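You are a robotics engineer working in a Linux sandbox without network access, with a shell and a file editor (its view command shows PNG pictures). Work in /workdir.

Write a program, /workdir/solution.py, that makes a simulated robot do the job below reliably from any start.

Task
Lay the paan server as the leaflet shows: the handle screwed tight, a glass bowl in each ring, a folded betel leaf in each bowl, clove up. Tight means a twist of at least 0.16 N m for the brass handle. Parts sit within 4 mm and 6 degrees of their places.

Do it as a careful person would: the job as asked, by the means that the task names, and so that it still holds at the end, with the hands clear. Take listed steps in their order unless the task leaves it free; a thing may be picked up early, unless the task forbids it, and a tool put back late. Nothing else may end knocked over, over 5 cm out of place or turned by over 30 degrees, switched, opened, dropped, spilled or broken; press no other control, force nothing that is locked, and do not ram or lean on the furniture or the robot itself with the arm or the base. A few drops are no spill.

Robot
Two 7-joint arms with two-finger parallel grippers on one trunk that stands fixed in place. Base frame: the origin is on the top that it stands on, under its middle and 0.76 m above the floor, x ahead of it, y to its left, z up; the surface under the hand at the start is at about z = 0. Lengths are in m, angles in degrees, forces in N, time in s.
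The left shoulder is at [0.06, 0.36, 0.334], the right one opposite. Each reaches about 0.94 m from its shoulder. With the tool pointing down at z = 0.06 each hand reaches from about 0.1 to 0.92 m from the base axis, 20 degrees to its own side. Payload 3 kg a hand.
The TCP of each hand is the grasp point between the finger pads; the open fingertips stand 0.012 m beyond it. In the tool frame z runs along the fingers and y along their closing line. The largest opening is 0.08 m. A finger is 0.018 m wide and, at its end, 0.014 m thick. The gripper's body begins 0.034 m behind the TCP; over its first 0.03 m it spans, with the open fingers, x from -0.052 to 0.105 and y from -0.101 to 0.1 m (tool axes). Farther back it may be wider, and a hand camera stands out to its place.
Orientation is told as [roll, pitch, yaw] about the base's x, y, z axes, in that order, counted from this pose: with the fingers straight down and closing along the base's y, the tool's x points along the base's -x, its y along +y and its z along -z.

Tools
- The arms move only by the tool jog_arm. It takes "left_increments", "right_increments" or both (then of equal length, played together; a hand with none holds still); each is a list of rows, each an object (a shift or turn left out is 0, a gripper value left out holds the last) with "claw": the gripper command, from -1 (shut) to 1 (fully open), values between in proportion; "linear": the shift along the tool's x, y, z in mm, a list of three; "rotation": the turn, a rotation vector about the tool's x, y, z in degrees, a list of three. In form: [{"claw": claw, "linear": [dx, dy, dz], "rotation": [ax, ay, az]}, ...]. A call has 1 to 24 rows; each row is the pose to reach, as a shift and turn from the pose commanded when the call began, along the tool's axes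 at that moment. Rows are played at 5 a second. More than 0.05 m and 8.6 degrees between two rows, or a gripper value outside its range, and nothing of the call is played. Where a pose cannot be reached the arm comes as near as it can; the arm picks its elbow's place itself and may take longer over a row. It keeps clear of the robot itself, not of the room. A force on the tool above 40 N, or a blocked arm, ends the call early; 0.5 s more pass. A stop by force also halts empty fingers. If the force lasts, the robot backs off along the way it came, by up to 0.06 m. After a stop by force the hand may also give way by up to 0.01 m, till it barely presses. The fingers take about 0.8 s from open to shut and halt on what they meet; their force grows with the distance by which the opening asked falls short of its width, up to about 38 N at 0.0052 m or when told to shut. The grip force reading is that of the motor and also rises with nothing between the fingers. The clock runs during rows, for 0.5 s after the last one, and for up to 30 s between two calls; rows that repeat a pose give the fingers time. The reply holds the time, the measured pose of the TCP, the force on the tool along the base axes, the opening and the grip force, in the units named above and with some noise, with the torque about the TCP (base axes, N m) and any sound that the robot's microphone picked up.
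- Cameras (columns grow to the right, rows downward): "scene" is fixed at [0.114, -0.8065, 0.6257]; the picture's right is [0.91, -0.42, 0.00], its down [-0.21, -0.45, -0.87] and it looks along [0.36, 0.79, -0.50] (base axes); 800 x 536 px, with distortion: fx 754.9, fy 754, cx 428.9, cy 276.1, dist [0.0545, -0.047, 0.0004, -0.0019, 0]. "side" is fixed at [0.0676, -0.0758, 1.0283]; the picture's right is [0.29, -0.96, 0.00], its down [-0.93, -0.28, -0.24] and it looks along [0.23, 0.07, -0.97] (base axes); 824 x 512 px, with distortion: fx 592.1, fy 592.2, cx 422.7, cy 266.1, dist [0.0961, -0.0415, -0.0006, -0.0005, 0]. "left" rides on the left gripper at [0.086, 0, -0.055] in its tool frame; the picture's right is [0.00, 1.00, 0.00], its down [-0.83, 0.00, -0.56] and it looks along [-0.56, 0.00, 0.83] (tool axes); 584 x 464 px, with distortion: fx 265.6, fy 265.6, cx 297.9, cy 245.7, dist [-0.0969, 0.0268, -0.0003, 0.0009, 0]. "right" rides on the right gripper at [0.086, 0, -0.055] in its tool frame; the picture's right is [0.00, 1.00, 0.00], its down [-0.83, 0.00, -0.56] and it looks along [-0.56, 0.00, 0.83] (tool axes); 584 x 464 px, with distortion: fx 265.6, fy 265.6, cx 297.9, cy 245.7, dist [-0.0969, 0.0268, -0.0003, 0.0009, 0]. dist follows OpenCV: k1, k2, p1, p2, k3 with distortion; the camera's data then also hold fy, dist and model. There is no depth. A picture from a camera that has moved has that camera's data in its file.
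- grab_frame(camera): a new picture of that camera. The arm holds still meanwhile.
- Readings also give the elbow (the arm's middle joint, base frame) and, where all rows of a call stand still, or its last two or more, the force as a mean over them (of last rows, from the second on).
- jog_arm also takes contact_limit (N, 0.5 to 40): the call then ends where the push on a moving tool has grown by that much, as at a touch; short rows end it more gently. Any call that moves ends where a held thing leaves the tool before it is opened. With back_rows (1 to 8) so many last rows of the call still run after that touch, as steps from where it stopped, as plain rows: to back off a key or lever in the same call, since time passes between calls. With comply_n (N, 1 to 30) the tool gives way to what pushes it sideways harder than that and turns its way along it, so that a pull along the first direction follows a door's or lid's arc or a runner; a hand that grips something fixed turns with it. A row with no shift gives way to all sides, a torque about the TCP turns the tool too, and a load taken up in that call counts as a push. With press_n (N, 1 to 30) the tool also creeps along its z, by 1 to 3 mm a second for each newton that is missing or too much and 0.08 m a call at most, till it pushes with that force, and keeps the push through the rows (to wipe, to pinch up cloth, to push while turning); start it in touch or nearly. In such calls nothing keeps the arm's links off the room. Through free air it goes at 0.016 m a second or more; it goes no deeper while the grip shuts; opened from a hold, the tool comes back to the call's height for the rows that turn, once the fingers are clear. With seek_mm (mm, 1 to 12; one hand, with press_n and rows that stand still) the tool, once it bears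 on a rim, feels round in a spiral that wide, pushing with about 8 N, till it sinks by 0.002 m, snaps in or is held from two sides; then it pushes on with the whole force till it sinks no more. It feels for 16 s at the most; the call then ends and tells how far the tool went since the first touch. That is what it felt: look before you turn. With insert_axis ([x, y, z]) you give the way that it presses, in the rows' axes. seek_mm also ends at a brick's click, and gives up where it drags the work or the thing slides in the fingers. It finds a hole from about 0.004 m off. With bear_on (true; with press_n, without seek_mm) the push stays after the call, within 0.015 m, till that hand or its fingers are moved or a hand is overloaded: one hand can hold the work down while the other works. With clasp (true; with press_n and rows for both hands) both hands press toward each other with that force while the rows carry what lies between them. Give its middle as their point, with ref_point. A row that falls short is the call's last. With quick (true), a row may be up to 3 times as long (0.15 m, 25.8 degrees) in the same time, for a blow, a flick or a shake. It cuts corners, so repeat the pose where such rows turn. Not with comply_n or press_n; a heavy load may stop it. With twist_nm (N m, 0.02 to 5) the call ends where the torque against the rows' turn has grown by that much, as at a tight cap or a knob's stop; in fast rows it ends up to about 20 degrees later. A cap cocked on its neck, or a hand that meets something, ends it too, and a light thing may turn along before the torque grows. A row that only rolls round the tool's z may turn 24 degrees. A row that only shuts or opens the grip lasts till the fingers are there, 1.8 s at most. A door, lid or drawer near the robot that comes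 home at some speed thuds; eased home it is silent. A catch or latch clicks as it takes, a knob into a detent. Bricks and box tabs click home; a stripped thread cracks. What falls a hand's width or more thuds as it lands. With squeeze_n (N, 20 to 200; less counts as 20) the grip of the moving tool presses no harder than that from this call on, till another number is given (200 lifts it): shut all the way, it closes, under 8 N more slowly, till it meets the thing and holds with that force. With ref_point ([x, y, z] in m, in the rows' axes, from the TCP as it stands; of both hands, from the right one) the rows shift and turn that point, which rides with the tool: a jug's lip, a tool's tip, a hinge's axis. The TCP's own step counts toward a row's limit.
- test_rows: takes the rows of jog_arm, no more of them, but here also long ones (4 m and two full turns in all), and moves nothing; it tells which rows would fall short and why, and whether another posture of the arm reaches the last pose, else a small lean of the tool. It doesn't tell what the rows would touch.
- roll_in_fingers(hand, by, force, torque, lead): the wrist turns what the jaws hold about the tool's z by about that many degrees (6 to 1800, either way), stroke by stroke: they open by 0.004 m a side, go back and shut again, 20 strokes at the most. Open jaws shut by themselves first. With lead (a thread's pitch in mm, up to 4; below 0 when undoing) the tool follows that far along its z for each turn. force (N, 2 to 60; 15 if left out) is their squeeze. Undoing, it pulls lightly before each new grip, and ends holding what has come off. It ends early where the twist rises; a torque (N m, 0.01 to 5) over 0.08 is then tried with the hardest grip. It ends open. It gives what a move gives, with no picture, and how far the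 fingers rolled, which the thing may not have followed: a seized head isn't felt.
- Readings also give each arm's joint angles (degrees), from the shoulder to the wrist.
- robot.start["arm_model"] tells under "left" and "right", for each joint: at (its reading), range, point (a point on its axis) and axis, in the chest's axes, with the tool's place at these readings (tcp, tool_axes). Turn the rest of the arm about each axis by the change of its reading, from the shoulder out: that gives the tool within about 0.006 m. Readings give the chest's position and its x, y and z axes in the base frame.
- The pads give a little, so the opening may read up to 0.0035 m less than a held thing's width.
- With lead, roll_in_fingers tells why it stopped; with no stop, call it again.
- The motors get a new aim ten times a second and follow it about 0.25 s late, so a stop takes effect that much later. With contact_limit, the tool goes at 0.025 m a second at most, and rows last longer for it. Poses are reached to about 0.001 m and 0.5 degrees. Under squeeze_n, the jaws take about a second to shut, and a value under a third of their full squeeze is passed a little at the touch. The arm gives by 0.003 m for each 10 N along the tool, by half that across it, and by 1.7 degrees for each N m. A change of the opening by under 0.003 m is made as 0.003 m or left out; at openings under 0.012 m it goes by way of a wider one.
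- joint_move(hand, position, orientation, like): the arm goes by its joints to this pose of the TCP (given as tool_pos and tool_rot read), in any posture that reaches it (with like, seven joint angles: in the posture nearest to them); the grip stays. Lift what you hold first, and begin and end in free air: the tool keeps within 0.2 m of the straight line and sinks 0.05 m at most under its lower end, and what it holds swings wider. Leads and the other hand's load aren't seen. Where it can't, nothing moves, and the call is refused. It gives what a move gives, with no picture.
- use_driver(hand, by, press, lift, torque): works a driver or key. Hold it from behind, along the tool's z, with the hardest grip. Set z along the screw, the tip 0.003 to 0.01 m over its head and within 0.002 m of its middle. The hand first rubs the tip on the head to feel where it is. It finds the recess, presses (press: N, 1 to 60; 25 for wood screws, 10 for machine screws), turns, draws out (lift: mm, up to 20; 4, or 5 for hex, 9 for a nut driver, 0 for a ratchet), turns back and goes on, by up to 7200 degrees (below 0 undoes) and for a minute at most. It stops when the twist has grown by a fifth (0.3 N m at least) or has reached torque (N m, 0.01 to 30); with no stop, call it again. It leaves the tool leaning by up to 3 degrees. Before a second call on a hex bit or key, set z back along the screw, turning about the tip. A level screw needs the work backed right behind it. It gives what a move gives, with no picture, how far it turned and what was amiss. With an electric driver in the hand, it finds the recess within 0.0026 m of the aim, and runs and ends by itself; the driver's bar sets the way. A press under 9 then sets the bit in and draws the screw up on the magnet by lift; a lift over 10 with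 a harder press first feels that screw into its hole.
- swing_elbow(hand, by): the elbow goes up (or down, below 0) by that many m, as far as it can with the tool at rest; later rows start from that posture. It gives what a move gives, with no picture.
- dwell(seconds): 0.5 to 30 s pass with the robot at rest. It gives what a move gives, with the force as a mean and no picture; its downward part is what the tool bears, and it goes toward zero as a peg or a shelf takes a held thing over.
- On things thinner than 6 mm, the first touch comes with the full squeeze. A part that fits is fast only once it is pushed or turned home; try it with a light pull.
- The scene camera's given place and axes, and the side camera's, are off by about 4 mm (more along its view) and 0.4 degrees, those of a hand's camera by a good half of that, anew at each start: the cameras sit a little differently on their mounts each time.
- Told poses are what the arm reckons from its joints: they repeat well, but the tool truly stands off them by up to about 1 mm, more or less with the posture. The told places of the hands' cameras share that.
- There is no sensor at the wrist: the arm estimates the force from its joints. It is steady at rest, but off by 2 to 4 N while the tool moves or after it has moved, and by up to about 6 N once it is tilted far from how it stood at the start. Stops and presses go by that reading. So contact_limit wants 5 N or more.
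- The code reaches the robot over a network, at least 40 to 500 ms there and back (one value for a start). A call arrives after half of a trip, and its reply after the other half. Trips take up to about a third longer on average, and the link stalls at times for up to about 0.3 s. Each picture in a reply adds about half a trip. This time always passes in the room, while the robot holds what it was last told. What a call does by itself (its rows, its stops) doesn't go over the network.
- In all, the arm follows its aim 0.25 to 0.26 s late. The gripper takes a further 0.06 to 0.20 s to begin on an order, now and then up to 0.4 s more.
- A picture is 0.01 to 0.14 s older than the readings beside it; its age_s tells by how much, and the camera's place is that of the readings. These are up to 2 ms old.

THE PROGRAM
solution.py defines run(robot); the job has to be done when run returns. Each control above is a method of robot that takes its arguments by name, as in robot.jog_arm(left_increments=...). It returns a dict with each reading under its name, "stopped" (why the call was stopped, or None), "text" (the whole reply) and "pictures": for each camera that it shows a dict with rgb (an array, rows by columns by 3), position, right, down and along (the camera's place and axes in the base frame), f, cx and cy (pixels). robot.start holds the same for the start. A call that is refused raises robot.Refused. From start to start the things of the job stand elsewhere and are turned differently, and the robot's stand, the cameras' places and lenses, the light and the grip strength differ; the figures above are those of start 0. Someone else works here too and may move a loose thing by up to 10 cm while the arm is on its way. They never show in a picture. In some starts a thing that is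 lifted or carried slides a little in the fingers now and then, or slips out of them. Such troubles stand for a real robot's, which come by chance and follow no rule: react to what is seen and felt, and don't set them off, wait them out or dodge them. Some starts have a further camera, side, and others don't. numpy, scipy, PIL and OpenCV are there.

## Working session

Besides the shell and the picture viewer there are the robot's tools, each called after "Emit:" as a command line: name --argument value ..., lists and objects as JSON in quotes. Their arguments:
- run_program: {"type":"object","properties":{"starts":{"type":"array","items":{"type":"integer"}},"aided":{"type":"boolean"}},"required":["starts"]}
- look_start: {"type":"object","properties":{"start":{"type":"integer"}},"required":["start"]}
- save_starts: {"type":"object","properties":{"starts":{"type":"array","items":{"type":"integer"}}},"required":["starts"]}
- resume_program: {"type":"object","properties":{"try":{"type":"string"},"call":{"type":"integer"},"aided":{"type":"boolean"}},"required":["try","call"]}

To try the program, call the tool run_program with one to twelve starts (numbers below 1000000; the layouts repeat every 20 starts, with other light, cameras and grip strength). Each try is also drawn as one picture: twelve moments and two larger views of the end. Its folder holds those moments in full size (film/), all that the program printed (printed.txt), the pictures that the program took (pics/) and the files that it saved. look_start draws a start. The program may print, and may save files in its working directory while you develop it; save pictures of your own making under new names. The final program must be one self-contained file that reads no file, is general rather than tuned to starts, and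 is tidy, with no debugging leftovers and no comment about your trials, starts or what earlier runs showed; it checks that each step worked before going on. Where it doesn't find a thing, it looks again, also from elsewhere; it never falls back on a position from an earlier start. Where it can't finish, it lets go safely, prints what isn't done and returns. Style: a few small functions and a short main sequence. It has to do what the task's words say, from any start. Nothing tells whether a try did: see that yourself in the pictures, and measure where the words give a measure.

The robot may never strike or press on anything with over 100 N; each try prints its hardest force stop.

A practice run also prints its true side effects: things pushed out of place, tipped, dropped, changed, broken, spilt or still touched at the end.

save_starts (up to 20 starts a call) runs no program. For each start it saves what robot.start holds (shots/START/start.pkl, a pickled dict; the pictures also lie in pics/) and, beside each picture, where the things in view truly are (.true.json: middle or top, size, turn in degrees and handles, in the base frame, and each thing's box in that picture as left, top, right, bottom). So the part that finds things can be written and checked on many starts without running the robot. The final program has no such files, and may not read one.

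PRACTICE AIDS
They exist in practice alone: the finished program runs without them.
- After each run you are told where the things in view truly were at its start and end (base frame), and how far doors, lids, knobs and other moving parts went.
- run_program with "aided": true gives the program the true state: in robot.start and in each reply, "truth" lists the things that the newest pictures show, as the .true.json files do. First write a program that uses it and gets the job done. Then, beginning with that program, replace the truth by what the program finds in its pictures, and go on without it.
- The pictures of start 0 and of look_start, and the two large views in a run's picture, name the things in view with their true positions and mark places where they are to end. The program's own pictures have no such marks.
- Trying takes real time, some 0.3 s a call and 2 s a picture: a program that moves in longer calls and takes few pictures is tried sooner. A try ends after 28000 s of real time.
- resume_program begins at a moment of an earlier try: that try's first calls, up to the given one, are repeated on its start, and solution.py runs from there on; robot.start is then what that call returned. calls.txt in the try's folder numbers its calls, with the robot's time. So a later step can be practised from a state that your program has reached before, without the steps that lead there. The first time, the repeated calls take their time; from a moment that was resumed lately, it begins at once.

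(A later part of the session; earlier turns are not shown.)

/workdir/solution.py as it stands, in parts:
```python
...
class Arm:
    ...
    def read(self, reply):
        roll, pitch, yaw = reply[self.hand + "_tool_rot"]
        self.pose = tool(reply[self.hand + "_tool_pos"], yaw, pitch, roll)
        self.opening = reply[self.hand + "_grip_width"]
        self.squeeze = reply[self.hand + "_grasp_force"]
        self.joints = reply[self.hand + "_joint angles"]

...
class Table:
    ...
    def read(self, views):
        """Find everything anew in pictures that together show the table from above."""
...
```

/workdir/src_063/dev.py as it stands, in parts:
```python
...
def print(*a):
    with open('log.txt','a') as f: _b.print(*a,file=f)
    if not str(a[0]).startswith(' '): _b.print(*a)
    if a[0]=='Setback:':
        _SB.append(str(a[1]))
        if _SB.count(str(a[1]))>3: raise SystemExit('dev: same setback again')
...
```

```bash
cd /workdir && sed -n 400,900p solution.py
```

```text
    free &= view.sample(view.brass, lines).min(1) < 0.6
    dark = np.tanh(8 * (shade[:, :-12] - shade[:, 6:-6])) + np.tanh(8 * (shade[:, 12:] - shade[:, 6:-6]))
    dark = ndimage.gaussian_filter(dark * free[:, None], (2.5, 1), mode=("wrap", "nearest"))
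    best = np.argmax(dark * np.exp(-0.3 * (steps[6:-6] / steps[-7]) ** 2), 1)
    rows = np.arange(len(points))
    return [column[free] for column in (points, lines[rows, best + 6], out, dark[rows, best] > 0.5)]


def fit(views, shape, guess, slack, reach=0.006, calibrate=False):
    """Move a shape till its silhouette suits the pictures; on request, also the camera's mount."""
    arm, pair = views[0].arm, rim_edges if shape.colour == BOWL.colour else edges
    slack = np.r_[slack, 0.5, np.array([2.5, 2.5, 3.5, 0.3, 0.3, 0.3]) * calibrate]
    values, loose = np.zeros(13), slack > 0

    def misses(unknown):
        values[loose] = unknown
        if calibrate:
            arm.mount = nudge(values[7:])
        pose = guess @ nudge(values[:6])
        return np.concatenate([np.where(found, ((view.project(carried(pose, points)) - pixels) * out)
                                        .sum(1) - values[6], 9)
                               for view, (points, pixels, out, found) in zip(views, pairs)])

    def cost(unknown):
        miss = misses(unknown)
        return np.r_[miss / (1 + (miss / softness) ** 2) ** 0.35, 2 * unknown / slack[loose]]

    for part, softness in ((1, 6), (0.7, 3), (0.4, 1.5), (0.15, 1), (0.05, 0.7)):
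        pairs = [pair(view, shape, guess @ nudge(values[:6]), reach * part) for view in views]
        left = misses(least_squares(cost, values[loose], max_nfev=8).x)
    return Fit(guess @ nudge(values[:6]), (np.abs(left) < 1.5).sum() / max(len(left), 20))


# ---------------------------------------------------------------- finding things

class Chart:
    """A level square of the table, onto which pictures are laid."""

    def __init__(self, middle, half, cell):
        steps = np.arange(-int(half / cell), int(half / cell) + 1) * cell
        self.middle, self.cell = np.asarray(middle)[:2], cell
        self.places = np.dstack(np.meshgrid(steps, steps, indexing="ij")) + self.middle

    def of(self, view, image, height):
        points = np.dstack([self.places, np.full(self.places.shape[:2], height)])
        return view.sample(image, view.project(points))

    def blend(self, views, images, height):
        total = sum(self.of(view, image * view.free, height) for view, image in zip(views, images))
        return total / np.maximum(sum(self.of(view, view.free, height) for view in views), 1)

    def peaks(self, score, within, floor, spacing, most):
        """The best places and their scores, each well away from the others."""
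        score, found = score * (np.linalg.norm(self.places - self.middle, axis=2) < within), []
        while len(found) < most and score.max() > floor:
            place = self.places[np.unravel_index(score.argmax(), score.shape)]
            found.append((place, score.max()))
            score[np.linalg.norm(self.places - place, axis=2) < spacing] = floor
        return found


def find_brass(views, shape, core, beside, stances, slack, near, within):
    """Fit a shape wherever its core points fall on brass and the points beside it do not."""
    chart, layers, guesses = Chart(near, within + 0.11, 0.003), {}, []
    weights = np.r_[np.full(len(core), 1 / len(core)), np.full(len(beside), -1 / len(beside))]
    for stance in stances:
        probes, score = carried(stance, np.r_[core, beside]), 0
        for height in set(probes[:, 2].round(2)):
            if height not in layers:
                layers[height] = chart.blend(views, [view.brass for view in views], height)
            on_level = weights * (probes[:, 2].round(2) == height)
            stencil = np.histogram2d(*probes[:, :2].T, np.arange(-45.5, 46) * chart.cell, weights=on_level)[0]
            score = score + cv2.filter2D(layers[height], -1, stencil, borderType=cv2.BORDER_CONSTANT)
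        guesses += [(value, frame([*place, 0]) @ stance)
                    for place, value in chart.peaks(score, within, 0.15, 0.03, 3)]
    guesses.sort(key=lambda guess: -guess[0])
    return best_of(fit(views, shape, guess, slack) for _, guess in guesses[:3])


def best_of(fits):
    return max(fits, key=lambda found: found.match, default=Fit(None, 0))


def find_server(views, near, within):
    """The server, known by its three brass rings."""
    core, inside, outside = (np.vstack([carried(seat, circle(radius, 0.012, 60))
                                        for seat in ring_seats(np.eye(4))]) for radius in (0.041, 0.025, 0.055))
    stances = [frame(axes=turn(yaw)) for yaw in range(-60, 60, 5)]
    return find_brass(views, SERVER, core, np.r_[inside, outside], stances, UPRIGHT, near, within)


def find_handle(views, near, within):
    """The handle, standing or else lying."""
    core = np.outer([0.005, 0.012, 0.04, 0.06, 0.08, 0.104, 0.11, 0.118], [0, 0, 1])
    beside = np.r_[core + [0, 0.027, 0], core - [0, 0.027, 0]]
    standing = [frame([0, 0, BOARD_TOP]), frame([0, 0, HANDLE_SEAT])]
    found = find_brass(views, HANDLE, core, beside, standing, (30, 30, 4, 1, 1, 0), near, within)
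    if found.match > 0.6:
        return found
    lying = [frame([0, 0, 0.02], turn(yaw, 90)) @ frame([0, 0, -0.06]) for yaw in range(0, 360, 8)]
    return best_of([found, find_brass(views, HANDLE, core, beside, lying, (10, 30, 30, 20, 10, 0), near, within)])


def grain(shade):
    """The way that edges and dark lines run at each cell, as a complex number of twice that angle."""
    smooth = cv2.GaussianBlur(shade, (0, 0), 0.8)
    down, across = np.gradient(smooth - cv2.GaussianBlur(shade, (0, 0), 3))
    xx, yy, xy = (cv2.Sobel(smooth, -1, *order) / 4 for order in ((0, 2), (2, 0), (1, 1)))
    edge, line = (down + 1j * across) ** 2, xx - yy + 2j * xy
    dark = np.clip((xx + yy) / (np.abs(line) + 1e-6), 0, 1)
    return edge / (np.abs(edge) + 0.012 ** 2) + dark * line / (np.abs(line) + 0.015)


def find_rims(views, radius, middle, spread, count):
    """Rims of that size, the plainest first. Each comes from many guesses, of which the best are varied again.

    A guess is a place and a rotation vector in radians; the spread tells how far these may be off the middle.
    """
    grains = [ndimage.gaussian_filter(grain(view.shade) * view.free * (1 - view.brass), 0.8) for view in views]
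    chance = np.random.default_rng(0)

    def score(rims):
        points = rims[:, None, :3] + circle(radius) @ Rotation.from_rotvec(-rims[:, 3:]).as_matrix()
        total, seen = 0, 0
        for view, ways in zip(views, grains):
            pixels = view.project(points)
            along = (np.roll(pixels, -1, 1) - np.roll(pixels, 1, 1)) @ [1, 1j]
            columns, rows = np.clip(np.rint(pixels).astype(int), 0, np.flip(ways.shape) - 1).T
            total += np.real(ways[rows, columns].T * np.exp(2j * np.angle(along)))
            seen += view.free[rows, columns].T
        return np.sort((total / np.maximum(seen, 2)).reshape(-1, 8, 3).mean(2))[:, :6].mean(1)

    guesses = np.r_[middle, 0, 0, 0] + chance.uniform(-1, 1, (count, 6)) * spread
    guesses = guesses[np.argsort(-np.hstack([score(some) for some in np.split(guesses, count // 1000)]))]
    jolts = np.outer(np.arange(8) / 4, np.minimum(spread, [0.0015, 0.0015, 0.002, 0.05, 0.05, 0]))
    for _ in range(7):
        rims = guesses
        for keep in count // np.array([75, 150, 250, 400, 700, 1000, 1000]):
            rims = (rims[:keep, None] + chance.normal(size=(keep, 8, 6)) * jolts).reshape(-1, 6)
            rims = rims[np.argsort(-score(rims))]
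        yield Fit(frame(rims[0, :3], Rotation.from_rotvec(rims[0, 3:]).as_matrix()), score(rims[:1])[0])
        guesses = guesses[np.linalg.norm(guesses[:, :2] - rims[0, :2], axis=1) > 1.5 * radius]


def find_bowls(views, near):
    """Glass bowls, also ones that lean on an edge."""
    for rim, _ in find_rims(views, RIM_RADIUS, [*near, RIM_HEIGHT + 0.01], (0.26, 0.33, 0.011, 0.55, 0.55, 0), 150000):
        found = fit(views, BOWL, rim @ frame([0, 0, -RIM_HEIGHT]), (10, 10, 10, 15, 15, 0), 0.003)
        flat = fit(views, BOWL, frame(rim[:3, 3] - [0, 0, RIM_HEIGHT]), (10, 10, 10, 0, 0, 0), 0.003)
        if found.match > 0.64:
            yield flat.pose if tilt(found.pose) < 6 or flat.match > found.match - 0.07 else found.pose


def find_cups(views, near):
    rims = find_rims(views, CUP_RADIUS, [*near, CUP_HEIGHT], (0.3, 0.45, 0, 0, 0, 0), 30000)
    return [raised(rim, -CUP_HEIGHT) for rim, score in rims if score > 0.52]


def flat_leaf(pose, server):
    """The pose of a leaf that has settled from this one: in a bowl, or on the plate, a board or the table."""
    middle = frame(carried(pose, [0, 0, LEAF_WAIST]), turn(bearing(pose[:, 0])))
    level = BOARD_TOP * (middle[2, 3] > LEAF_WAIST + 0.005)
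    if apart(middle, server) < PLATE_RADIUS:
        level = PLATE_TOP + BOWL_FLOOR * any(apart(middle, seat) < RING_RADIUS for seat in ring_seats(server))
    return raised(middle, level - middle[2, 3])


def fit_leaf(views, server, middle):
    """A leaf about that point, tilted or on its edge if it doesn't lie flat. Which face has the clove is left open."""
    def near(middle, axes):
        return fit(views, LEAF, frame(middle, axes) @ frame([0, 0, -LEAF_WAIST]), LYING, 0.01)

    found = best_of(near(middle, turn(yaw)) for yaw in (0, 40, -40))
    for lean, way in itertools.product((45, 90), range(0, 360, 45)):
        if found.match < 0.85:
            found = best_of([found, near([*carried(found.pose, [0, 0, LEAF_WAIST])[:2], middle[2]], turn(way, -lean))])
    pose = found.pose @ OVERTURNED if tilt(found.pose) > 90 else found.pose
    flat = fit(views, LEAF, flat_leaf(pose, server), UPRIGHT)
    return flat if tilt(pose) < 12 or flat.match > found.match - 0.05 else fit(views, LEAF, pose, LYING)


def find_leaves(views, server, near, within):
    """Fit a folded leaf to each green patch of about its size, the likeliest first."""
    chart = Chart(near, within + 0.04, 0.002)
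    radii = np.linalg.norm(Chart((0, 0), 0.04, chart.cell).places, axis=2)
    core, beside = radii < 0.015, (radii > 0.03) & (radii < 0.04)
    green = chart.blend(views, [view.green for view in views], 0.025)
    score = cv2.filter2D(green, -1, core / core.sum() - beside / beside.sum())
    return (fit_leaf(views, server, [*place, 0.023]) for place, _ in chart.peaks(score, within, 0.4, 0.03, 7))


def shows_leaf(view, leaf, before):
    """Whether the picture is green where a leaf at that pose shows, and one at the pose before it doesn't."""
    patch = np.zeros_like(view.free)
    view.paint(patch, carried(leaf, LEAF.pieces[0]), 1)
    view.paint(patch, carried(before, LEAF.pieces[0]), 0)
    green = view.green[patch * view.free > 0] > 0.3
    return green.sum() >= 0.3 * len(green) - 15


def facing(view, leaf):
    """How squarely a leaf turns its top (1) or its underside (-1) to the camera."""
    toward = view.pose[:3, 3] - leaf[:3, 3]
    return leaf[:3, 2] @ toward / np.linalg.norm(toward)


def shows_clove(view, leaf):
    """Whether a dull spot stands out of the green where a leaf at that pose has its clove."""
    spots = view.project(carried(leaf, lathe((0.001, CLOVE_HEAD), (0.0025, CLOVE_HEAD), count=12)))
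    around = view.project(carried(leaf, circle(0.008, LEAF_TOP)))
    dull = view.sample(view.shade, spots) < np.median(view.sample(view.shade, around)) + 0.25
    return np.mean(dull & (view.sample(view.green, spots) < 0.4)) > 0.15


def with_clove(views, leaf):
    """That pose or the overturned one, whichever puts the clove where the pictures have it."""
    view = max(views, key=lambda one: abs(facing(one, leaf)))
    front = leaf if facing(view, leaf) > 0 else leaf @ OVERTURNED
    return front if shows_clove(view, front) else front @ OVERTURNED


def find_stand(views, server):
    """How far ahead the leaflet's stand begins: its plain lower margin ends the cloth's pattern."""
    chart = Chart(server[:2, 3] + [0.26, -0.06], 0.13, 0.002)
    busy = [np.abs(np.gradient(chart.of(view, view.shade, 0.005), axis=1)) for view in views]
    seen = [chart.of(view, view.free, 0.005) for view in views]
    busy = np.sum(np.minimum(busy, 0.06) * seen, (0, 2)) / (np.sum(seen, (0, 2)) + 1)
    drop = [busy[row - 10:row].mean() / (busy[row:row + 6].mean() + 0.005) for row in range(10, len(busy) - 25)]
    return chart.places[10 + np.argmax(drop), 0, 0]


def find_held(view, shape, grip, slack):
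    """A part between the fingers, where it may have slid or swung since the tool had that pose on it."""
    held = shape._replace(pieces=[carried(inverse(grip), piece) for piece in shape.pieces])
    found = fit([view], held, view.tool, slack, 0.004)
    for slide, swing in [(0.8, 0), (1.7, 0), (0.3, 2), (0.3, -2), (1, 4.5), (1, -4.5)]:
        if found.match < 0.8:
            guess = view.tool @ nudge(np.multiply([0, 0, slide, 0, swing, 0], slack))
            slipped = fit([view], held, guess, slack, 0.004)
            found = slipped if slipped.match > found.match + 0.08 else found
    return found._replace(pose=found.pose @ inverse(grip))


# ---------------------------------------------------------------- the arms

class Arm:
    """One arm with its gripper and camera."""

    def __init__(self, robot, hand):
        self.robot, self.hand = robot, hand
        self.side = 1 if hand == "left" else -1
        self.shoulder = np.add(robot.start["chest position"],
                               robot.start["arm_model"][hand]["point"][0])
        self.rest = tool([0.34, 0.62 * self.side, 0.36], 20 * self.side)
        self.mount, self.calibrated = np.eye(4), False
        self.read(robot.start)

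    def read(self, reply):
        roll, pitch, yaw = reply[self.hand + "_tool_rot"]
        self.pose = tool(reply[self.hand + "_tool_pos"], yaw, pitch, roll)
        self.opening = reply[self.hand + "_grip_width"]
        self.squeeze = reply[self.hand + "_grasp_force"]
        self.joints = reply[self.hand + "_joint angles"]

    def call(self, name, **arguments):
        try:
            reply = getattr(self.robot, name)(**arguments)
        except self.robot.Refused as refusal:
            raise Setback(f"{name} was refused ({refusal})") from None
        self.read(reply)
        return reply

    def look(self):
        picture = self.robot.grab_frame(camera=self.hand)["pictures"][self.hand]
        return View(picture, self)

    def polar(self, pose):
        """Bearing, radius and height about the shoulder, and the wrist's turn from mid range."""
        offset = pose[:2, 3] - self.shoulder[:2]
        twist = wrap(bearing(pose[:, 1]) - 90 - bearing(offset) + 45 * self.side)
        return np.array([bearing(offset), np.linalg.norm(offset), pose[2, 3], twist])

    def strain(self, pose):
        """0 for a pose well within the arm's reach, 1 at its limit."""
        along = pose[:3, 2]
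        flange = pose[:3, 3] - HAND_LENGTH * along - self.shoulder
        axial = flange @ along
        stretch = np.hypot(np.linalg.norm(flange - axial * along) - WRIST_OFFSET, axial)
        return max(0.0, (0.29 - stretch) / 0.06, (stretch - 0.63) / 0.07, (abs(self.polar(pose)[3]) - 125) / 30)

    def hull(self, pose):
        """Points over the hand without its fingers, the wrist and, where it hangs low, the forearm beside that."""
        along, flange = pose[:3, 2], carried(pose, [0, 0, -HAND_LENGTH])
        left = np.cross(along, self.shoulder - flange)
        left /= np.linalg.norm(left)
        wrist = flange + WRIST_OFFSET * np.cross(left, along)
        forearm = np.vstack([wrist + out * left + 0.9 * WRIST for out in (0.04, 0.075)])
        return np.r_[carried(pose, HAND), wrist + WRIST, forearm[forearm[:, 2] < OVER_ALL]]

    def posts(self):
        """What the other hand has to keep clear of while this arm rests: its foot, column and shoulder."""
        across = turn(bearing(self.rest[:3, 3] - self.shoulder) + 90)[:, 0]
        return [(*self.shoulder[:2], 0, 0.103, 0.168), (*self.shoulder, 0.075, 0.35)] + [
            (*self.shoulder + side * out * across, 0.07, half)
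            for side in (1, -1) for out, half in ((0.07, 0.08), (0.045, 0.13))]

    def path(self, poses, step=0.035, angle=7.0):
        """Short steps through the poses, round the shoulder and within the wrist's range."""
        steps = []
        for a, b in zip(poses, poses[1:]):
            first, change = self.polar(a), self.polar(b) - self.polar(a)
            swing = change[0] + change[3]
            lean = Rotation.from_matrix((turn(swing) @ a[:3, :3]).T @ b[:3, :3]).as_rotvec()
            arc = np.radians(change[0]) * (first[1] + max(change[1], 0))
            count = int(max(np.linalg.norm([arc, change[1], change[2]]) / step,
                            (abs(swing) + np.degrees(np.linalg.norm(lean))) / angle) + 0.999)
            for part in np.arange(1, count + 1) / max(count, 1):
                around, radius, height, _ = first + part * change
                place = turn(around) @ [radius, 0, height] + self.shoulder * [1, 1, 0]
                axes = turn(part * swing) @ a[:3, :3] @ cv2.Rodrigues(part * lean)[0]
                steps.append(frame(place, axes))
        return steps

    def rows(self, poses, opening=None):
        rows, rotation = [], np.zeros(3)
        for pose in poses:
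            step = inverse(self.pose) @ pose
            rotation, before = Rotation.from_matrix(step[:3, :3]).as_rotvec(degrees=True), rotation
            if np.linalg.norm(rotation - before) > 180:  # go on past half a turn
                rotation *= 1 - 360 / np.linalg.norm(rotation)
            rows.append({"linear": (1000 * step[:3, 3]).tolist(), "rotation": rotation.tolist()})
            if opening is not None:
                rows[-1]["claw"] = float(np.clip(opening / 0.04 - 1, -1, 1))
        return {self.hand + "_increments": rows}

    def reaches(self, *poses):
        steps = self.path([self.pose, *poses], 0.15, 45)
        if len(steps) > 24:
            steps = self.path([self.pose, *poses], 0.4, 100)[:24]
        try:
            return not steps or "short" not in self.robot.test_rows(**self.rows(steps))["text"]
        except self.robot.Refused:
            return False

    def jog(self, steps, opening=None, **options):
        """Play the steps. Gives the reason if the arm did not get to their end.

        A light grip on a soft thing can pass for its loss, so that stop counts only once the fingers have shut.
        """
        for _ in range(12):
            if not steps:
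                return None
            stopped = self.call("jog_arm", **self.rows(steps[:24], opening), **options)["stopped"]
            if stopped and "left the tool" in stopped and self.opening > SHUT:
                steps = steps[np.argmin([np.dot(gap(self.pose, step), [1, 0.003]) for step in steps[:24]]):]
            elif stopped or not close(self.pose, steps[:24][-1], 0.012, 5):
                return stopped or "out of reach"
            else:
                steps = steps[24:]
        return "stopped again and again"

    def move(self, *poses, step=0.035, opening=None, **options):
        """Go through the poses; not to arrive is a setback."""
        stopped = self.jog(self.path([self.pose, *poses], step) or poses[-1:], opening, **options)
        if stopped:
            raise Setback(f"the {self.hand} hand did not get there ({stopped})")
        if not close(self.pose, poses[-1], 0.002, 1):
            self.jog(poses[-1:])

    def feel(self, pose, enough=0.004):
        """Go slowly toward a pose nearby till something is touched; True if the tool got near enough.

        The force reading drifts, so a touch that comes too early has to be felt three times.
        """
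        for _ in range(3):
            stopped = self.jog(self.path([self.pose, pose], 0.004), contact_limit=6)
            if close(self.pose, pose, enough, 3) or "blocked" in str(stopped):
                break
        return close(self.pose, pose, enough, 3)

    def rise(self, height):
        """Go straight up or, while the robot itself is in the way, by steps that slant forward."""
        for _ in range(12):
            top = at_least(self.pose, height)
            steps = [frame([ahead, 0, 0.03 - ahead]) @ self.pose for ahead in (0, 0.01, 0.02, 0.03)]
            goal = next(filter(self.reaches, [top, *steps]), top)
            self.jog(self.path([self.pose, goal], 0.015))
            if goal is top:
                return

    def grip(self, opening):
        self.call("jog_arm", **{self.hand + "_increments": [{"claw": opening / 0.04 - 1}]})

    def take(self, opening):
        """Shut the fingers, or close them to an opening: anew while they bear too little, at once if too much."""
        for attempt in range(16):
            if attempt:
                self.grip(opening + 0.004)
            self.grip(opening * (1 - 0.004 * attempt))
            if opening and self.squeeze > GENTLE:
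                continue
            self.call("dwell", seconds=0.6)
            if not opening or 1.3 < self.squeeze < GENTLE and self.opening < 1.08 * opening:
                return

    def straighten(self):
        """Bring the elbow of the resting arm upright again."""
        if abs(self.joints[2]) > 15:
            with contextlib.suppress(Setback):
                self.call("joint_move", hand=self.hand, position=self.rest[:3, 3].tolist(),
                          orientation=[0, 0, 20 * self.side], like=[-43, -20, 0, 140, 0, 60, -23])


# ---------------------------------------------------------------- the table and the room to move

Hold = namedtuple("Hold", "cost twist pose")
Plan = namedtuple("Plan", "cost arm pick put grip")


def cheapest(plans):
    return sorted(plans, key=lambda plan: plan.cost)


class Part:
    """A handle, bowl or leaf: where it last lay and, while it is held, the tool's pose on it."""

    def __init__(self, kind, pose):
        self.kind, self.pose, self.lift = kind, pose, kind.lift
        self.grip = self.first_grip = None

    def posts(self, pose):
        return [(*carried(pose, [0, 0, height]), radius, half) for height, radius, half in self.kind.posts]

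    def hull(self, pose):
        sag = SAG if self.kind.play else 0.0
        return np.vstack([lathe((radius, -half - sag), (radius, half), count=16) + (x, y, z)
                          for x, y, z, radius, half in self.posts(pose)])


class Table:
    """What has been seen on the table."""

    def __init__(self, arms):
        self.fixtures = [(0.03, 0, 0, 0.06, 0.12)] + [post for arm in arms for post in arm.posts()]
        self.server, self.stand, self.parts, self.cups = None, np.inf, [], []
        self.blocked = []  # tool poses that the hand did not get down to

    def read(self, views):
        """Find everything anew in pictures that together show the table from above."""
        self.find_server(views)
        if self.stand == np.inf:
            self.stand = find_stand(views, self.server)
        middle, self.parts = self.server[:2, 3], []
        handles = (pose for pose, match in [find_handle(views, middle, 0.45)] if match > 0.55)
        leaves = (pose for pose, match in find_leaves(views, self.server, middle, 0.45)
                  if match > 0.7 or apart(pose, self.server) < PLATE_RADIUS + 0.02)
        for kind, poses in ((HANDLES, handles), (LEAVES, leaves), (BOWLS, find_bowls(views, middle))):
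            new = (pose for pose in poses if pose[0, 3] < self.stand and not self.at(kind, pose))
            for pose in itertools.islice(new, 3):
                self.parts.append(Part(kind, pose))
        self.cups = [pose for pose in find_cups(views, middle)
                     if apart(pose, self.server) > PLATE_RADIUS and not self.at(BOWLS, pose, 0.04)]

    def find_server(self, views):
        found = find_server(views, (0.33, 0.03), 0.3)
        if found.match < 0.3:
            raise Setback("the server is not in sight")
        self.server = found.pose

    def all(self, kind):
        return [part for part in self.parts if part.kind is kind]

    def at(self, kind, place, within=0.03):
        """A part of that kind whose top is over that place, if there is one."""
        top = frame([0, 0, kind.posts[-1][0]])
        return next((part for part in self.all(kind) if apart(part.pose @ top, place) < within), None)

    def posts(self, *skip):
        """The things in the way, as upright cylinders: middle, radius and half height."""
        posts = self.fixtures + [(*cup[:3, 3], CUP_RADIUS + 0.003, CUP_HEIGHT) for cup in self.cups]
        if self.server is not None:
            posts.append((*self.server[:3, 3], PLATE_RADIUS, PLATE_TOP))
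            posts += [(*seat[:2, 3], 0, RING_RADIUS, RING_TOP) for seat in ring_seats(self.server)]
        for part in self.parts:
            if part not in skip:
                posts += part.posts(part.pose)
        return np.array(posts)

    def around(self, part, pose):
        """The things in the way of a hand on a part at that pose; of a bowl that it lies in, only the rim."""
        bowl = self.at(BOWLS, pose)
        rim = carried(bowl.pose, circle(RIM_RADIUS, RIM_HEIGHT, 36)) if bowl and bowl is not part else []
        return np.vstack([self.posts(part, bowl), *[(*point, 0.002, 0.002) for point in rim]])

    def room(self, points, posts):
        """The least distance of the points from the posts and from the leaning leaflet."""
        offsets = points[:, None] - posts[:, :3]
        beside = np.hypot(offsets[..., 0], offsets[..., 1]) - posts[:, 3]
        over = np.abs(offsets[..., 2]) - posts[:, 4]
        stand = np.maximum(self.stand + 0.25 * points[:, 2] - points[:, 0], points[:, 2] - 0.28)
        return min(np.maximum(beside, over).min(), stand.min())
```

```bash
cd /workdir && sed -n 900,1382p solution.py
```

```text
        return min(np.maximum(beside, over).min(), stand.min())

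    def cost(self, arm, poses, opening, posts):
        """How awkward the worst of the poses is for the arm; infinite if one does not fit."""
        strain = max(arm.strain(pose) for pose in poses)
        if strain > 1:
            return np.inf
        hand = np.vstack([arm.hull(pose) for pose in poses])
        fingers = np.vstack([carried(pose, finger_points(opening)) for pose in poses])
        room = min(self.room(np.r_[hand, fingers], posts), hand[:, 2].min() - 0.01, 4 * fingers[:, 2].min())
        low = max(0.0, BOARD_TOP + 0.002 - fingers[:, 2].min())
        tight, skewed = max(0.0, 1 - room / 0.015), max(0.0, abs(poses[0][2, 1]) - 0.25)
        return np.inf if room < 0.001 else 2 * strain ** 2 + 6 * tight ** 2 + 300 * low + 20 * skewed

    def holds(self, arm, part, pose, grip):
        """The tool poses for that grip on a part at that pose that have room all the way down."""
        posts = self.around(part, pose)
        for one in (pose @ frame(axes=turn(yaw)) @ grip for yaw in part.kind.turns):
            cost = self.cost(arm, [raised(one, up) for up in np.linspace(0, HOVER, 4)], part.kind.openings[0], posts)
            if cost < np.inf and not any(close(one, failed, 0.006, 8) for failed in self.blocked):
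                yield Hold(cost, arm.polar(one)[3], one)

    def picks(self, arm, part):
        """Each grip that an arm can take on a part, with its holds."""
        for grip in part.kind.grips:
            if holds := list(self.holds(arm, part, part.pose, grip.pose)):
                yield grip, holds

    def plans(self, arm, part, picks, place):
        """The best ways for an arm to take a part and set it in a place."""
        plans = []
        for grip, holds in picks:
            for cost, last, put in self.holds(arm, part, place, grip.settle @ grip.pose):
                plans += cheapest(Plan(grip.cost + cost + more + (abs(first - last) + abs(first) / 3) / 250,
                                       arm, pick, put, grip.pose) for more, first, pick in holds)[:1]
        return cheapest(plans)[:20]

    def easiest(self, plans, part):
        """The plans that have a clear way, each with that way; easy ones with a low way first."""
        queue = sorted((plan.cost, index, None) for index, plan in enumerate(plans))
        while queue:
            cost, index, way = heapq.heappop(queue)
            _, arm, pick, put, grip = plans[index]
            start, goal = raised(pick, min(LIFT, part.lift)), raised(put, part.lift)
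            if way:
                yield plans[index], way
            elif way := next(self.routes(arm, start, goal, part, grip), None):
                heapq.heappush(queue, (cost + 30 * (way[0] - goal)[2, 3], index, way))

    def routes(self, arm, start, goal, load=None, grip=None):
        """Clear ways to the goal, each by its corners: low ones with a load, else above everything."""
        posts, fingers = self.posts(load), finger_points(load.kind.openings[0] if load else 0.08)

        def room(pose):
            held = [load.hull(pose @ inverse(grip))] if load else []
            return self.room(np.vstack([arm.hull(pose), carried(pose, fingers), *held]), posts)

        if close(start, goal, 0.015, 8) or load and close(start, goal, 0.025, 180) and all(
                self.room(arm.hull(pose), posts) > 0.004 for pose in arm.path([start, goal], 0.01, 5)):
            yield [goal]
        lowest = max(start[2, 3], goal[2, 3]) if load else OVER_ALL
        needed = np.clip(min(room(at_least(end, lowest)) for end in (start, goal)) - 0.003, 0.005, 0.015)
        bends = self.bends(goal, grip) if load else ()
        ways = [(at_least, []), (backed, [])] + [(at_least, [bend]) for bend in bends]
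        for height, (lifted, bend) in itertools.product(lowest + np.arange(0, 0.17, 0.02), ways):
            corners = [lifted(pose, height) for pose in (start, *bend, goal)]
            if all(room(pose) > needed and (not bend or arm.strain(pose) < 0.9)
                   for spacing in (0.07, 0.012) for pose in arm.path(corners, spacing, 400 * spacing)[::-1]):
                yield corners + [goal]

    def bends(self, goal, grip):
        """Poses from which a load can come round the server's handle to its goal."""
        end = (goal @ inverse(grip))[:3, 3]
        outward = bearing(end - self.server[:3, 3])
        for swing, radius, side, follow in itertools.product((25, 55, 90), (0.095, 0.135), (1, -1), (0, 1)):
            place = self.server[:3, 3] + turn(outward + swing * side) @ [radius, 0, end[2]]
            yield frame(place, turn(swing * side * follow)) @ frame(-end) @ goal


# ---------------------------------------------------------------- looking and carrying

class Worker:
    """Both arms at the table; one works while the other rests."""

    def __init__(self, robot):
        self.arms = [Arm(robot, "left"), Arm(robot, "right")]
        self.table, self.arm, self.load = Table(self.arms), None, None
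        self.views, self.surveys, self.tight = [], 0, False
        self.tried = []  # where parts were gone for

    def use(self, arm):
        """Make way for this arm; with None, both go to rest."""
        for other in sorted(self.arms, key=lambda one: -one.side * one.pose[1, 3]):
            if other is not arm and not close(other.pose, other.rest, 0.02, 10):
                self.arm = other
                self.travel(other.rest)
                other.straighten()
        self.arm = arm

    def way_to(self, goal, *onward, tries=3):
        """The corners of a clear way that the arm can follow, also onward from its end; else None."""
        routes = self.table.routes(self.arm, self.arm.pose, goal, self.load, self.load and self.load.grip)
        return next((way for way in itertools.islice(routes, tries) if self.arm.reaches(*way, *onward)), None)

    def travel(self, goal, opening=None, way=None):
        """Go over or round everything known, and come down on guard."""
        way = way or self.way_to(goal, tries=10)
        if not way:
            raise Setback(f"there is no clear way for the {self.arm.hand} hand")
        if way[:-1]:
            self.arm.move(*way[:-1], step=0.02 if self.load else 0.04, opening=opening)
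        if not close(self.arm.pose, goal, 0.0005 if self.load else 0.003, 1):
            self.arm.move(goal, step=0.005, opening=opening, contact_limit=15)

    def look_from(self, point, yaw, pitches, distance):
        """A picture of a point with the hand turned by about that yaw; None if there is no room for it."""
        posts = self.table.posts()
        options = [(aimed(point, distance + back, yaw + more, pitch), 0.1 * rank + abs(more) / 50 + 10 * back)
                   for rank, pitch in enumerate(pitches) for more in (0, 25, -25) for back in (0, 0.05)]
        costs = [extra + self.table.cost(self.arm, [pose], 0.08, posts) for pose, extra in options]
        for pose in [options[index][0] for index in np.argsort(costs)[:6] if costs[index] < np.inf]:
            if way := self.way_to(pose):
                self.travel(pose, 0.08, way)
                return self.arm.look()
        return None

    def look_at(self, point, sides, count, pitches=(20, 28, 10, 0, -10), distance=0.25):
        """So many pictures of a point, with the hand turned by about so many degrees from the arm's line."""
        yaws = bearing(point - self.arm.shoulder) + np.multiply(sides, self.arm.side)
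        looks = (self.look_from(point, yaw, pitches, distance) for yaw in yaws)
        views = list(itertools.islice(filter(None, looks), count))
        if not views:
            raise Setback(f"the {self.arm.hand} hand finds no place to look from")
        return views

    def look_closely(self, pose):
        """Pictures of a low part from two sides, by the hand that gets there more easily."""
        point = pose[:3, 3] + [0, 0, 0.015]
        self.use(min(self.arms, key=lambda arm: arm.strain(tool(point, bearing(point - arm.shoulder)))
                     - 0.3 * (arm is self.arm)))
        return self.look_at(point, (40, -50, -115, 90), 2, distance=0.22)

    def survey(self):
        """Look over the whole table, each time from other places."""
        self.views, shift = [], turn(137 * self.surveys) @ [0.03, 0, 0] * (self.surveys > 0)
        self.surveys += 1
        for arm in self.arms:
            arm.rise(SURVEY_HEIGHT)
        for arm in sorted(self.arms, key=lambda one: one is not self.arm):
            self.use(arm)
            for x, y in ((0.37, 0.22), (0.44, 0.08)):
                self.travel(tool([x, 0.03 + y * arm.side, SURVEY_HEIGHT] + shift, 0, 34), 0.08)
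                self.views.append(arm.look())
            if not arm.calibrated:
                self.calibrate(self.views[-2:])
        self.table.read(self.views)

    def calibrate(self, views):
        """Fit the camera's true place on its hand to pictures of the server from several sides."""
        self.table.find_server(views)
        views = views + self.look_at(carried(self.table.server, [0, 0, 0.025]), (70, 0, -70), 3,
                                     (10, 20, 0, 30, -10))
        found = fit(views, SERVER, self.table.server, (30, 30, 1, 0.2, 0.2, 30), calibrate=True)
        self.arm.calibrated = found.match > 0.55
        if not self.arm.calibrated:
            self.arm.mount = np.eye(4)
            raise Setback("the pictures of the server do not agree")

    def locate(self, part, views, slack, least=0.6):
        found = fit(views, part.kind.shape, part.pose, slack)
        if found.match < least:
            raise Setback(f"the {part.kind.name} is not where it was expected")
        part.pose = found.pose

    def check_server(self, views):
        sure = len(views) > 1
        found = fit(views, SERVER, self.table.server, (30, 30, 0, 0, 0, 30 * sure))
        if found.match < 0.15 or not close(found.pose, self.table.server, 0.004 if sure else 0.007, 2):
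            raise Setback("the server has moved")
        if sure and found.match > 0.45:
            self.table.server = found.pose

    def free_spots(self, part):
        """Flat places that other parts have left and that have room for this one, the nearest first."""
        needed = 0.005 + max(radius for _, radius, _ in part.kind.posts)
        spots = [frame(pose[:3, 3]) for pose in self.tried
                 if tilt(pose) < 3 and self.table.room(pose[None, :3, 3], self.table.posts()) > needed]
        return sorted(spots, key=lambda spot: apart(spot, part.pose))

    def choose(self, part, places):
        """Settle on an arm, a grip and the first place that suits. Gives the grip and the part's end pose."""
        picks = {arm: list(self.table.picks(arm, part)) for arm in self.arms}
        for place in places:
            plans = [plan._replace(cost=plan.cost + 0.4 * (arm is not self.arm))
                     for arm in self.arms for plan in self.table.plans(arm, part, picks[arm], place)]
            for (_, arm, pick, put, _), way in self.table.easiest(plans, part):
                self.use(arm)
                if self.way_to(raised(pick, HOVER), pick, *way, put):
                    grip = inverse(part.pose) @ pick
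                    return grip, put @ inverse(grip)
        self.table.blocked.clear()
        raise NoGrip(f"neither hand can get the {part.kind.name} to its place")

    def grasp(self, part, grip, views, slack):
        """Look again from just above the part, go down round it and close the fingers."""
        arm, kind = self.arm, part.kind
        self.travel(raised(part.pose @ grip, HOVER), kind.openings[0])
        view = arm.look()
        self.table.blocked.append(part.pose @ grip)
        if not close(fit([view], kind.shape, part.pose, slack).pose, part.pose, 0.008, 15):
            raise Setback(f"the {kind.name} has moved")
        self.locate(part, views + [view], slack, 0.4)
        self.locate(part, [view], np.minimum(slack, 0.5), 0.45)
        arm.move(raised(part.pose @ grip, 0.03), step=0.01)
        if not arm.feel(part.pose @ grip, 0.0025):
            raise Setback(f"the fingers met something beside the {kind.name}")
        self.table.blocked.pop()
        arm.take(kind.openings[1])

    def pick_up(self, part, grip, views, slack):
        self.grasp(part, grip, views, slack)
        self.load, part.grip, part.first_grip = part, grip, grip
        self.arm.move(raised(self.arm.pose, min(LIFT, part.lift)), step=0.006)
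        self.check_load()

    def check_load(self):
        """See how the part now sits in the fingers. Gives the picture."""
        part, view = self.load, self.arm.look()
        lifted_leaf = part.kind.shape is LEAF and part.lift >= LIFT
        if self.arm.opening < SHUT or lifted_leaf and not shows_leaf(view, view.tool @ inverse(part.grip), part.pose):
            self.load = None
            raise Setback(f"the {part.kind.name} is not in the fingers")
        if part.kind.play:
            found = find_held(view.without(self.table.server) if part.kind is HANDLES else view,
                              part.kind.shape, part.first_grip, part.kind.play)
            if found.match > 0.65:
                part.grip = inverse(found.pose) @ view.tool
        return view

    def bring(self, place):
        """Carry the load to over a place, making up for any slip in the fingers."""
        above = raised(place, self.load.lift)
        for _ in range(3):
            self.travel(above @ self.load.grip)
            view = self.check_load()
            if close(view.tool, above @ self.load.grip, 0.004, 5):
                break
        if apart(place, self.table.server) < PLATE_RADIUS:
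            self.check_server([view])
        self.travel(above @ self.load.grip)

    def let_go(self):
        part, self.load = self.load, None
        part.pose = self.arm.pose @ inverse(part.grip)
        self.arm.grip(part.kind.openings[2])

    def take_back(self):
        self.arm.rise(self.arm.pose[2, 3] + 0.015)
        self.check_load()
        self.bring(self.load.pose)

    def back_off(self):
        """Put anything still held back where it came from, else down where it is, and raise the hand."""
        if self.load:
            succeeds(self.take_back)
        if self.load:
            self.arm.feel(raised(self.arm.pose, (self.load.pose @ self.load.grip - self.arm.pose)[2, 3]))
            self.let_go()
        if self.arm:
            self.arm.rise(SURVEY_HEIGHT)


# ---------------------------------------------------------------- the steps

def set_handle_on_stud(worker, handle):
    table = worker.table
    grip, place = worker.choose(handle, [raised(table.server, THREAD_TOP)])
    arm = worker.arm
    worker.pick_up(handle, grip, worker.views, (5, 5, 3, 2, 2, 0))
    worker.bring(place)
    if not arm.feel(raised(place @ handle.grip, -0.004), 0.008):
        arm.call("jog_arm", seek_mm=5, press_n=8, insert_axis=(-arm.pose[2, :3]).tolist(), **arm.rows([arm.pose] * 3))
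    if (arm.pose @ inverse(handle.grip))[2, 3] > THREAD_TOP + 0.004:
        raise Setback("the handle does not go onto its stud")
    if tilt(handle.pose) < 20:
        table.fixtures.append((*handle.pose[:3, 3], 0.004, 0.011))  # the peg that it stood on
    worker.let_go()


def twist(arm, by, torque):
    """Turn the handle; True once it resists with that torque."""
    reply = arm.call("roll_in_fingers", hand=arm.hand, by=by, force=20, torque=torque, lead=THREAD_PITCH_MM)
    return "torque" in str(reply["stopped"])


def screw_on_handle(worker):
    table = worker.table
    if not table.all(HANDLES):
        raise Setback("the handle is not in sight")
    handle = table.all(HANDLES)[0]
    if apart(handle.pose, table.server) > 0.006 or tilt(handle.pose) > 20:
        worker.tight = False
        set_handle_on_stud(worker, handle)
    if worker.tight:
        return
    arm = worker.arm
    yaw = bearing(table.server[:3, 3] - arm.shoulder) - 45 * arm.side
    square = tool(carried(table.server, [0, 0, min(handle.pose[2, 3], THREAD_TOP) + KNOB_MIDDLE]), yaw)
    worker.travel(raised(square, HOVER), 0.05)
    worker.locate(handle, [arm.look().without(table.server)], (1, 1, 3, 1, 1, 0), 0.45)
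    if not arm.feel(square):
        raise Setback("the fingers do not get round the handle")
    if not any(twist(arm, 1800, 0.18) for _ in range(4)):
        raise Setback("the handle does not come tight")
    twist(arm, 30, 0.3)
    arm.move(raised(square, HOVER), opening=0.05)
    handle.pose, view = raised(table.server, HANDLE_SEAT), arm.look()
    worker.locate(handle, [view.without(table.server)], (0.5, 0.5, 4, 0, 0, 0), 0.45)
    if handle.pose[2, 3] > HANDLE_SEAT + 0.003:
        raise Setback("the handle is not screwed down")
    worker.tight = True
    worker.check_server([view])


def move_bowl(worker, bowl, places, views):
    """Take a bowl by its wall and set it down in one of the places."""
    grip, place = worker.choose(bowl, places)
    arm = worker.arm
    worker.pick_up(bowl, grip, views, (5, 5, 3, 3, 3, 0) if tilt(bowl.pose) > 3 else (5, 5, 3, 0.7, 0.7, 0))
    worker.bring(place)
    if not arm.feel(raised(place @ bowl.grip, -0.008), 0.015):
        raise Setback("the bowl does not go down into its place")
    worker.let_go()
    arm.move(raised(arm.pose, HOVER), step=0.01)
    bowl.pose = place
    worker.locate(bowl, [arm.look()], (3, 3, 0.5, 0, 0, 0), 0.3)


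def seat_bowl(worker, bowl, seats):
    """Put a bowl into an empty ring; where no hand can take it straight there, by way of a free spot."""
    try:
        move_bowl(worker, bowl, seats, worker.views)
    except NoGrip:
        move_bowl(worker, bowl, worker.free_spots(bowl), worker.views)
        move_bowl(worker, bowl, seats, worker.look_closely(bowl.pose))


def leaf_place(table, seat):
    """Where a leaf belongs: as near the middle of its bowl as of its ring."""
    shift = (table.at(BOWLS, seat).pose - seat)[:3, 3] * [0.5, 0.5, 0]
    return frame(shift) @ seat @ LEAF_PLACE


def inspect_leaf(worker, leaf):
    """Find out from nearby how a leaf lies. Gives the pictures."""
    views, server = worker.look_closely(leaf.pose), worker.table.server
    found = fit_leaf(views, server, carried(leaf.pose, [0, 0, LEAF_WAIST]))
    if found.match < 0.8:
        found = best_of([found, *find_leaves(views, server, leaf.pose[:2, 3], 0.04)])
    if tilt(found.pose) > 50:
        middle = carried(found.pose, [0, 0, LEAF_WAIST])
        views += worker.look_at(middle, (-150, -70, 10, 80), 4, (0, -10, 10))
        found = fit(views, LEAF, found.pose, LYING)
    if found.match < 0.6:
        raise Setback("a leaf is not where it was expected")
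    leaf.pose = with_clove(views, found.pose)
    return views


def move_leaf(worker, leaf, places, views):
    """Take a leaf and set it down in one of the places."""
    grip, place = worker.choose(leaf, places)
    arm = worker.arm
    worker.pick_up(leaf, grip, views, (5, 5, 4, 8, 8, 8) if tilt(leaf.pose) > 1 else (5, 5, 0, 0, 0, 8))
    worker.bring(place)
    if not arm.feel(place @ leaf.grip):
        worker.table.blocked.append(place @ leaf.grip)
        raise Setback("the leaf does not go down into its place")
    worker.let_go()
    leaf.pose = flat_leaf(leaf.pose, worker.table.server)
    arm.move(raised(arm.pose, HOVER), step=0.01)


def right_leaf(worker, leaf, views):
    """Take a leaf by its sides and lay it on a free spot: clove up, or as it lies if there is no room to turn it."""
    leaf.kind, leaf.lift = AWKWARD_LEAVES, AWKWARD_LEAVES.lift
    spots = [spot @ frame(axes=turn(yaw)) for spot in worker.free_spots(leaf) for yaw in (0, 60)]
    try:
        move_leaf(worker, leaf, spots, views)
    except NoGrip:
        leaf.pose = leaf.pose @ OVERTURNED
        move_leaf(worker, leaf, spots, views)
    leaf.kind, leaf.lift = LEAVES, LEAVES.lift


def lay_leaf(worker, leaf, seats):
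    """Carry a leaf by its clove into an empty bowl; one whose clove is out of reach is righted first."""
    for _ in range(4):
        views = inspect_leaf(worker, leaf)
        try:
            return move_leaf(worker, leaf, [leaf_place(worker.table, seat) for seat in seats], views)
        except NoGrip:
            right_leaf(worker, leaf, views)
    raise Setback("a leaf does not come to lie clove up")


def fill(worker, kind, put, within):
    """Put a part of that kind into each ring that has none: the far rings first, troublesome parts last."""
    table = worker.table
    for _ in range(3):
        seats = ring_seats(table.server)
        placed = [table.at(kind, seat, within) for seat in seats]
        loose = [part for part in table.all(kind) if part not in placed]
        if all(placed):
            return
        if not loose:
            raise Setback(f"a {kind.name} is not in sight")
        part = min(loose, key=lambda one: (sum(apart(one.pose, pose) < 0.02 for pose in worker.tried) // 2,
                                           apart(one.pose, table.server) > PLATE_RADIUS + 0.04, one.pose[0, 3]))
        worker.tried.append(part.pose)
        empty = [seat for seat in seats if table.at(kind, seat, RIM_RADIUS) in (None, part)]
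        put(worker, part, sorted(empty, key=lambda seat: (apart(seat, part.pose) > RIM_RADIUS,
                                                          -abs(seat[1, 3] - part.pose[1, 3]))))


def seat_bowls(worker):
    """Fill the rings, then measure each bowl and seat it anew if it is off."""
    table = worker.table
    fill(worker, BOWLS, seat_bowl, 0.008)
    for _ in range(4):
        worker.views = worker.look_at(carried(table.server, [0, 0, 0.05]), (60, -60, 0), 2)
        worker.check_server(worker.views)
        for bowl in table.all(BOWLS):
            worker.locate(bowl, worker.views, (5, 5, 1, 0, 0, 0), 0.4)
        off = [seat for seat in ring_seats(table.server) if not table.at(BOWLS, seat, 0.003)]
        if not off:
            return
        seat_bowl(worker, min(table.all(BOWLS), key=lambda bowl: apart(bowl.pose, off[0])), off[:1])
    raise Setback("a bowl does not sit in its ring")


def check_leaf(worker, seat):
    """Measure the leaf in a bowl, and straighten it if it is off."""
    leaf = worker.table.at(LEAVES, seat)
    for _ in range(4):
        views = inspect_leaf(worker, leaf)
        worker.check_server(views)
        place = leaf_place(worker.table, min(ring_seats(worker.table.server), key=lambda one: apart(one, seat)))
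        if any(close(leaf.pose, place @ frame(axes=turn(yaw)), 0.0025, 4) for yaw in LEAVES.turns):
            return
        leaf.lift = 0.005
        move_leaf(worker, leaf, [place], views)
    raise Setback("a leaf does not stay in its place")


def lay_leaves(worker):
    fill(worker, LEAVES, lay_leaf, 0.02)
    for seat in ring_seats(worker.table.server):
        check_leaf(worker, seat)


STEPS = {"the handle screwed tight": screw_on_handle,
         "a bowl in each ring": seat_bowls,
         "a leaf in each bowl": lay_leaves}


def lay_server(worker, left):
    """Look at the table and go through the steps; each one skips what it finds done."""
    worker.survey()
    left[:] = STEPS
    for name, step in STEPS.items():
        step(worker)
        left.remove(name)


def run(robot):
    worker, left = Worker(robot), list(STEPS)
    for _ in range(14):
        if succeeds(lay_server, worker, left):
            break
        succeeds(worker.back_off)
    succeeds(worker.use, None)
    print("Not done: " + ", ".join(left) if left else "The server is laid.")
```

```bash
cd /workdir && python - <<'E'
s=open('sol_063.py').read()
old='''        self.read(reply)
        return reply
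'''
new='''        self.read(reply)
        if reply["stopped"] or np.linalg.norm(reply[self.hand + "_force"]) > 12:
            import traceback
            print(reply["clock"], self.hand, name, reply["stopped"], reply[self.hand + "_tool_pos"], reply[self.hand + "_force"],
                  [f.name for f in traceback.extract_stack()[-7:-1]], reply["text"][:300].replace("\\n", " | "))
        return reply
'''
assert s.count(old)==1
open('solution.py','w').write(s.replace(old,new))
E
sed -n 170,400p runs/063_start161/calls.txt | tr '\n' ';' | cut -c1-3000
```

```text
170 372.3 s jog_arm;171 373.5 s dwell;172 374.9 s jog_arm;173 376.3 s jog_arm;174 377.6 s dwell;175 379.0 s jog_arm;176 380.4 s jog_arm;177 381.7 s dwell;178 383.1 s jog_arm;179 384.4 s jog_arm;180 385.7 s dwell;181 386.7 s jog_arm;182 387.8 s jog_arm;183 389.1 s dwell;184 390.4 s jog_arm;185 391.8 s jog_arm;186 393.0 s dwell;187 394.7 s jog_arm;188 394.9 s grab_frame;189 395.2 s test_rows;190 400.6 s jog_arm;191 401.5 s jog_arm;192 402.4 s jog_arm;193 402.5 s grab_frame;194 402.8 s test_rows;195 403.7 s jog_arm;196 407.6 s jog_arm;197 408.6 s jog_arm;198 410.3 s jog_arm;199 410.5 s test_rows;200 413.9 s jog_arm;201 415.7 s jog_arm;202 415.9 s grab_frame;203 416.2 s test_rows;204 420.1 s jog_arm;205 421.9 s jog_arm;206 422.1 s grab_frame;207 426.4 s test_rows;208 426.6 s test_rows;209 428.6 s jog_arm;210 433.1 s jog_arm;211 433.3 s grab_frame;212 434.5 s jog_arm;213 436.8 s jog_arm;214 437.9 s jog_arm;215 439.1 s dwell;216 440.5 s jog_arm;217 441.9 s jog_arm;218 443.2 s dwell;219 444.6 s jog_arm;220 446.0 s jog_arm;221 447.3 s dwell;222 448.9 s jog_arm;223 449.1 s grab_frame;224 449.4 s test_rows;225 452.8 s jog_arm;226 453.7 s jog_arm;227 453.9 s grab_frame;228 454.1 s test_rows;229 457.8 s jog_arm;230 458.9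 s jog_arm;231 460.5 s jog_arm;232 460.7 s test_rows;233 463.7 s jog_arm;234 464.5 s jog_arm;235 466.4 s jog_arm;236 466.5 s grab_frame;237 466.9 s test_rows;238 470.3 s jog_arm;239 472.0 s jog_arm;240 472.1 s grab_frame;241 477.7 s test_rows;242 477.9 s test_rows;243 480.5 s jog_arm;244 484.9 s jog_arm;245 485.1 s grab_frame;246 486.5 s jog_arm;247 488.8 s jog_arm;248 489.8 s jog_arm;249 491.1 s dwell;250 492.7 s jog_arm;251 492.9 s grab_frame;252 493.2 s test_rows;253 497.2 s jog_arm;254 498.1 s jog_arm;255 498.2 s grab_frame;256 498.5 s test_rows;257 499.4 s jog_arm;258 503.0 s jog_arm;259 504.1 s jog_arm;260 505.8 s jog_arm;261 505.9 s test_rows;262 509.6 s jog_arm;263 511.0 s jog_arm;264 511.1 s grab_frame;265 511.5 s test_rows;266 515.5 s jog_arm;267 517.0 s jog_arm;268 517.1 s grab_frame;269 517.7 s test_rows;270 522.2 s jog_arm;271 523.0 s jog_arm;272 528.1 s joint_move;273 528.4 s test_rows;274 534.6 s jog_arm;275 535.9 s jog_arm;276 536.0 s grab_frame;277 536.4 s test_rows;278 540.0 s jog_arm;279 541.3 s jog_arm;280 541.4 s grab_frame;281 547.3 s test_rows;282 547.4 s test_rows;283 550.9 s jog_arm;284 554.7 s jog_arm;285 554.9 s grab_frame;286 556.1 s jog_arm;287 558.4 s jog_arm;288 564.1 s jog_arm;289 565.3 s dwell;290 566.7 s jog_arm;291 568.1 s jog_arm;292 569.3 s dwell;293 570.7 s jog_arm;294 572.1 s jog_arm;295 573.4 s dwell;296 574.7 s jog_arm;297 576.1 s jog_arm;298 577.4 s dwell;299 578.7 s jog_arm;300 580.0 s jog_arm;301 581.2 s dwell;302 582.6 s jog_arm;303 583.9 s jog_arm;304 585.1 s dwell;305 586.5 s jog_arm;306 587.8 s jog_arm;307 589.0 s dwell;308 590.4 s jog_arm;309 591.8 s jog_arm;310 593.0 s dwell;311 593.9 s jog_arm;312 594.0 s grab_frame;313 594.3 s test_rows;314 595.3 s jog_arm;315 595.5 s grab_frame;316 595.8 s 
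```

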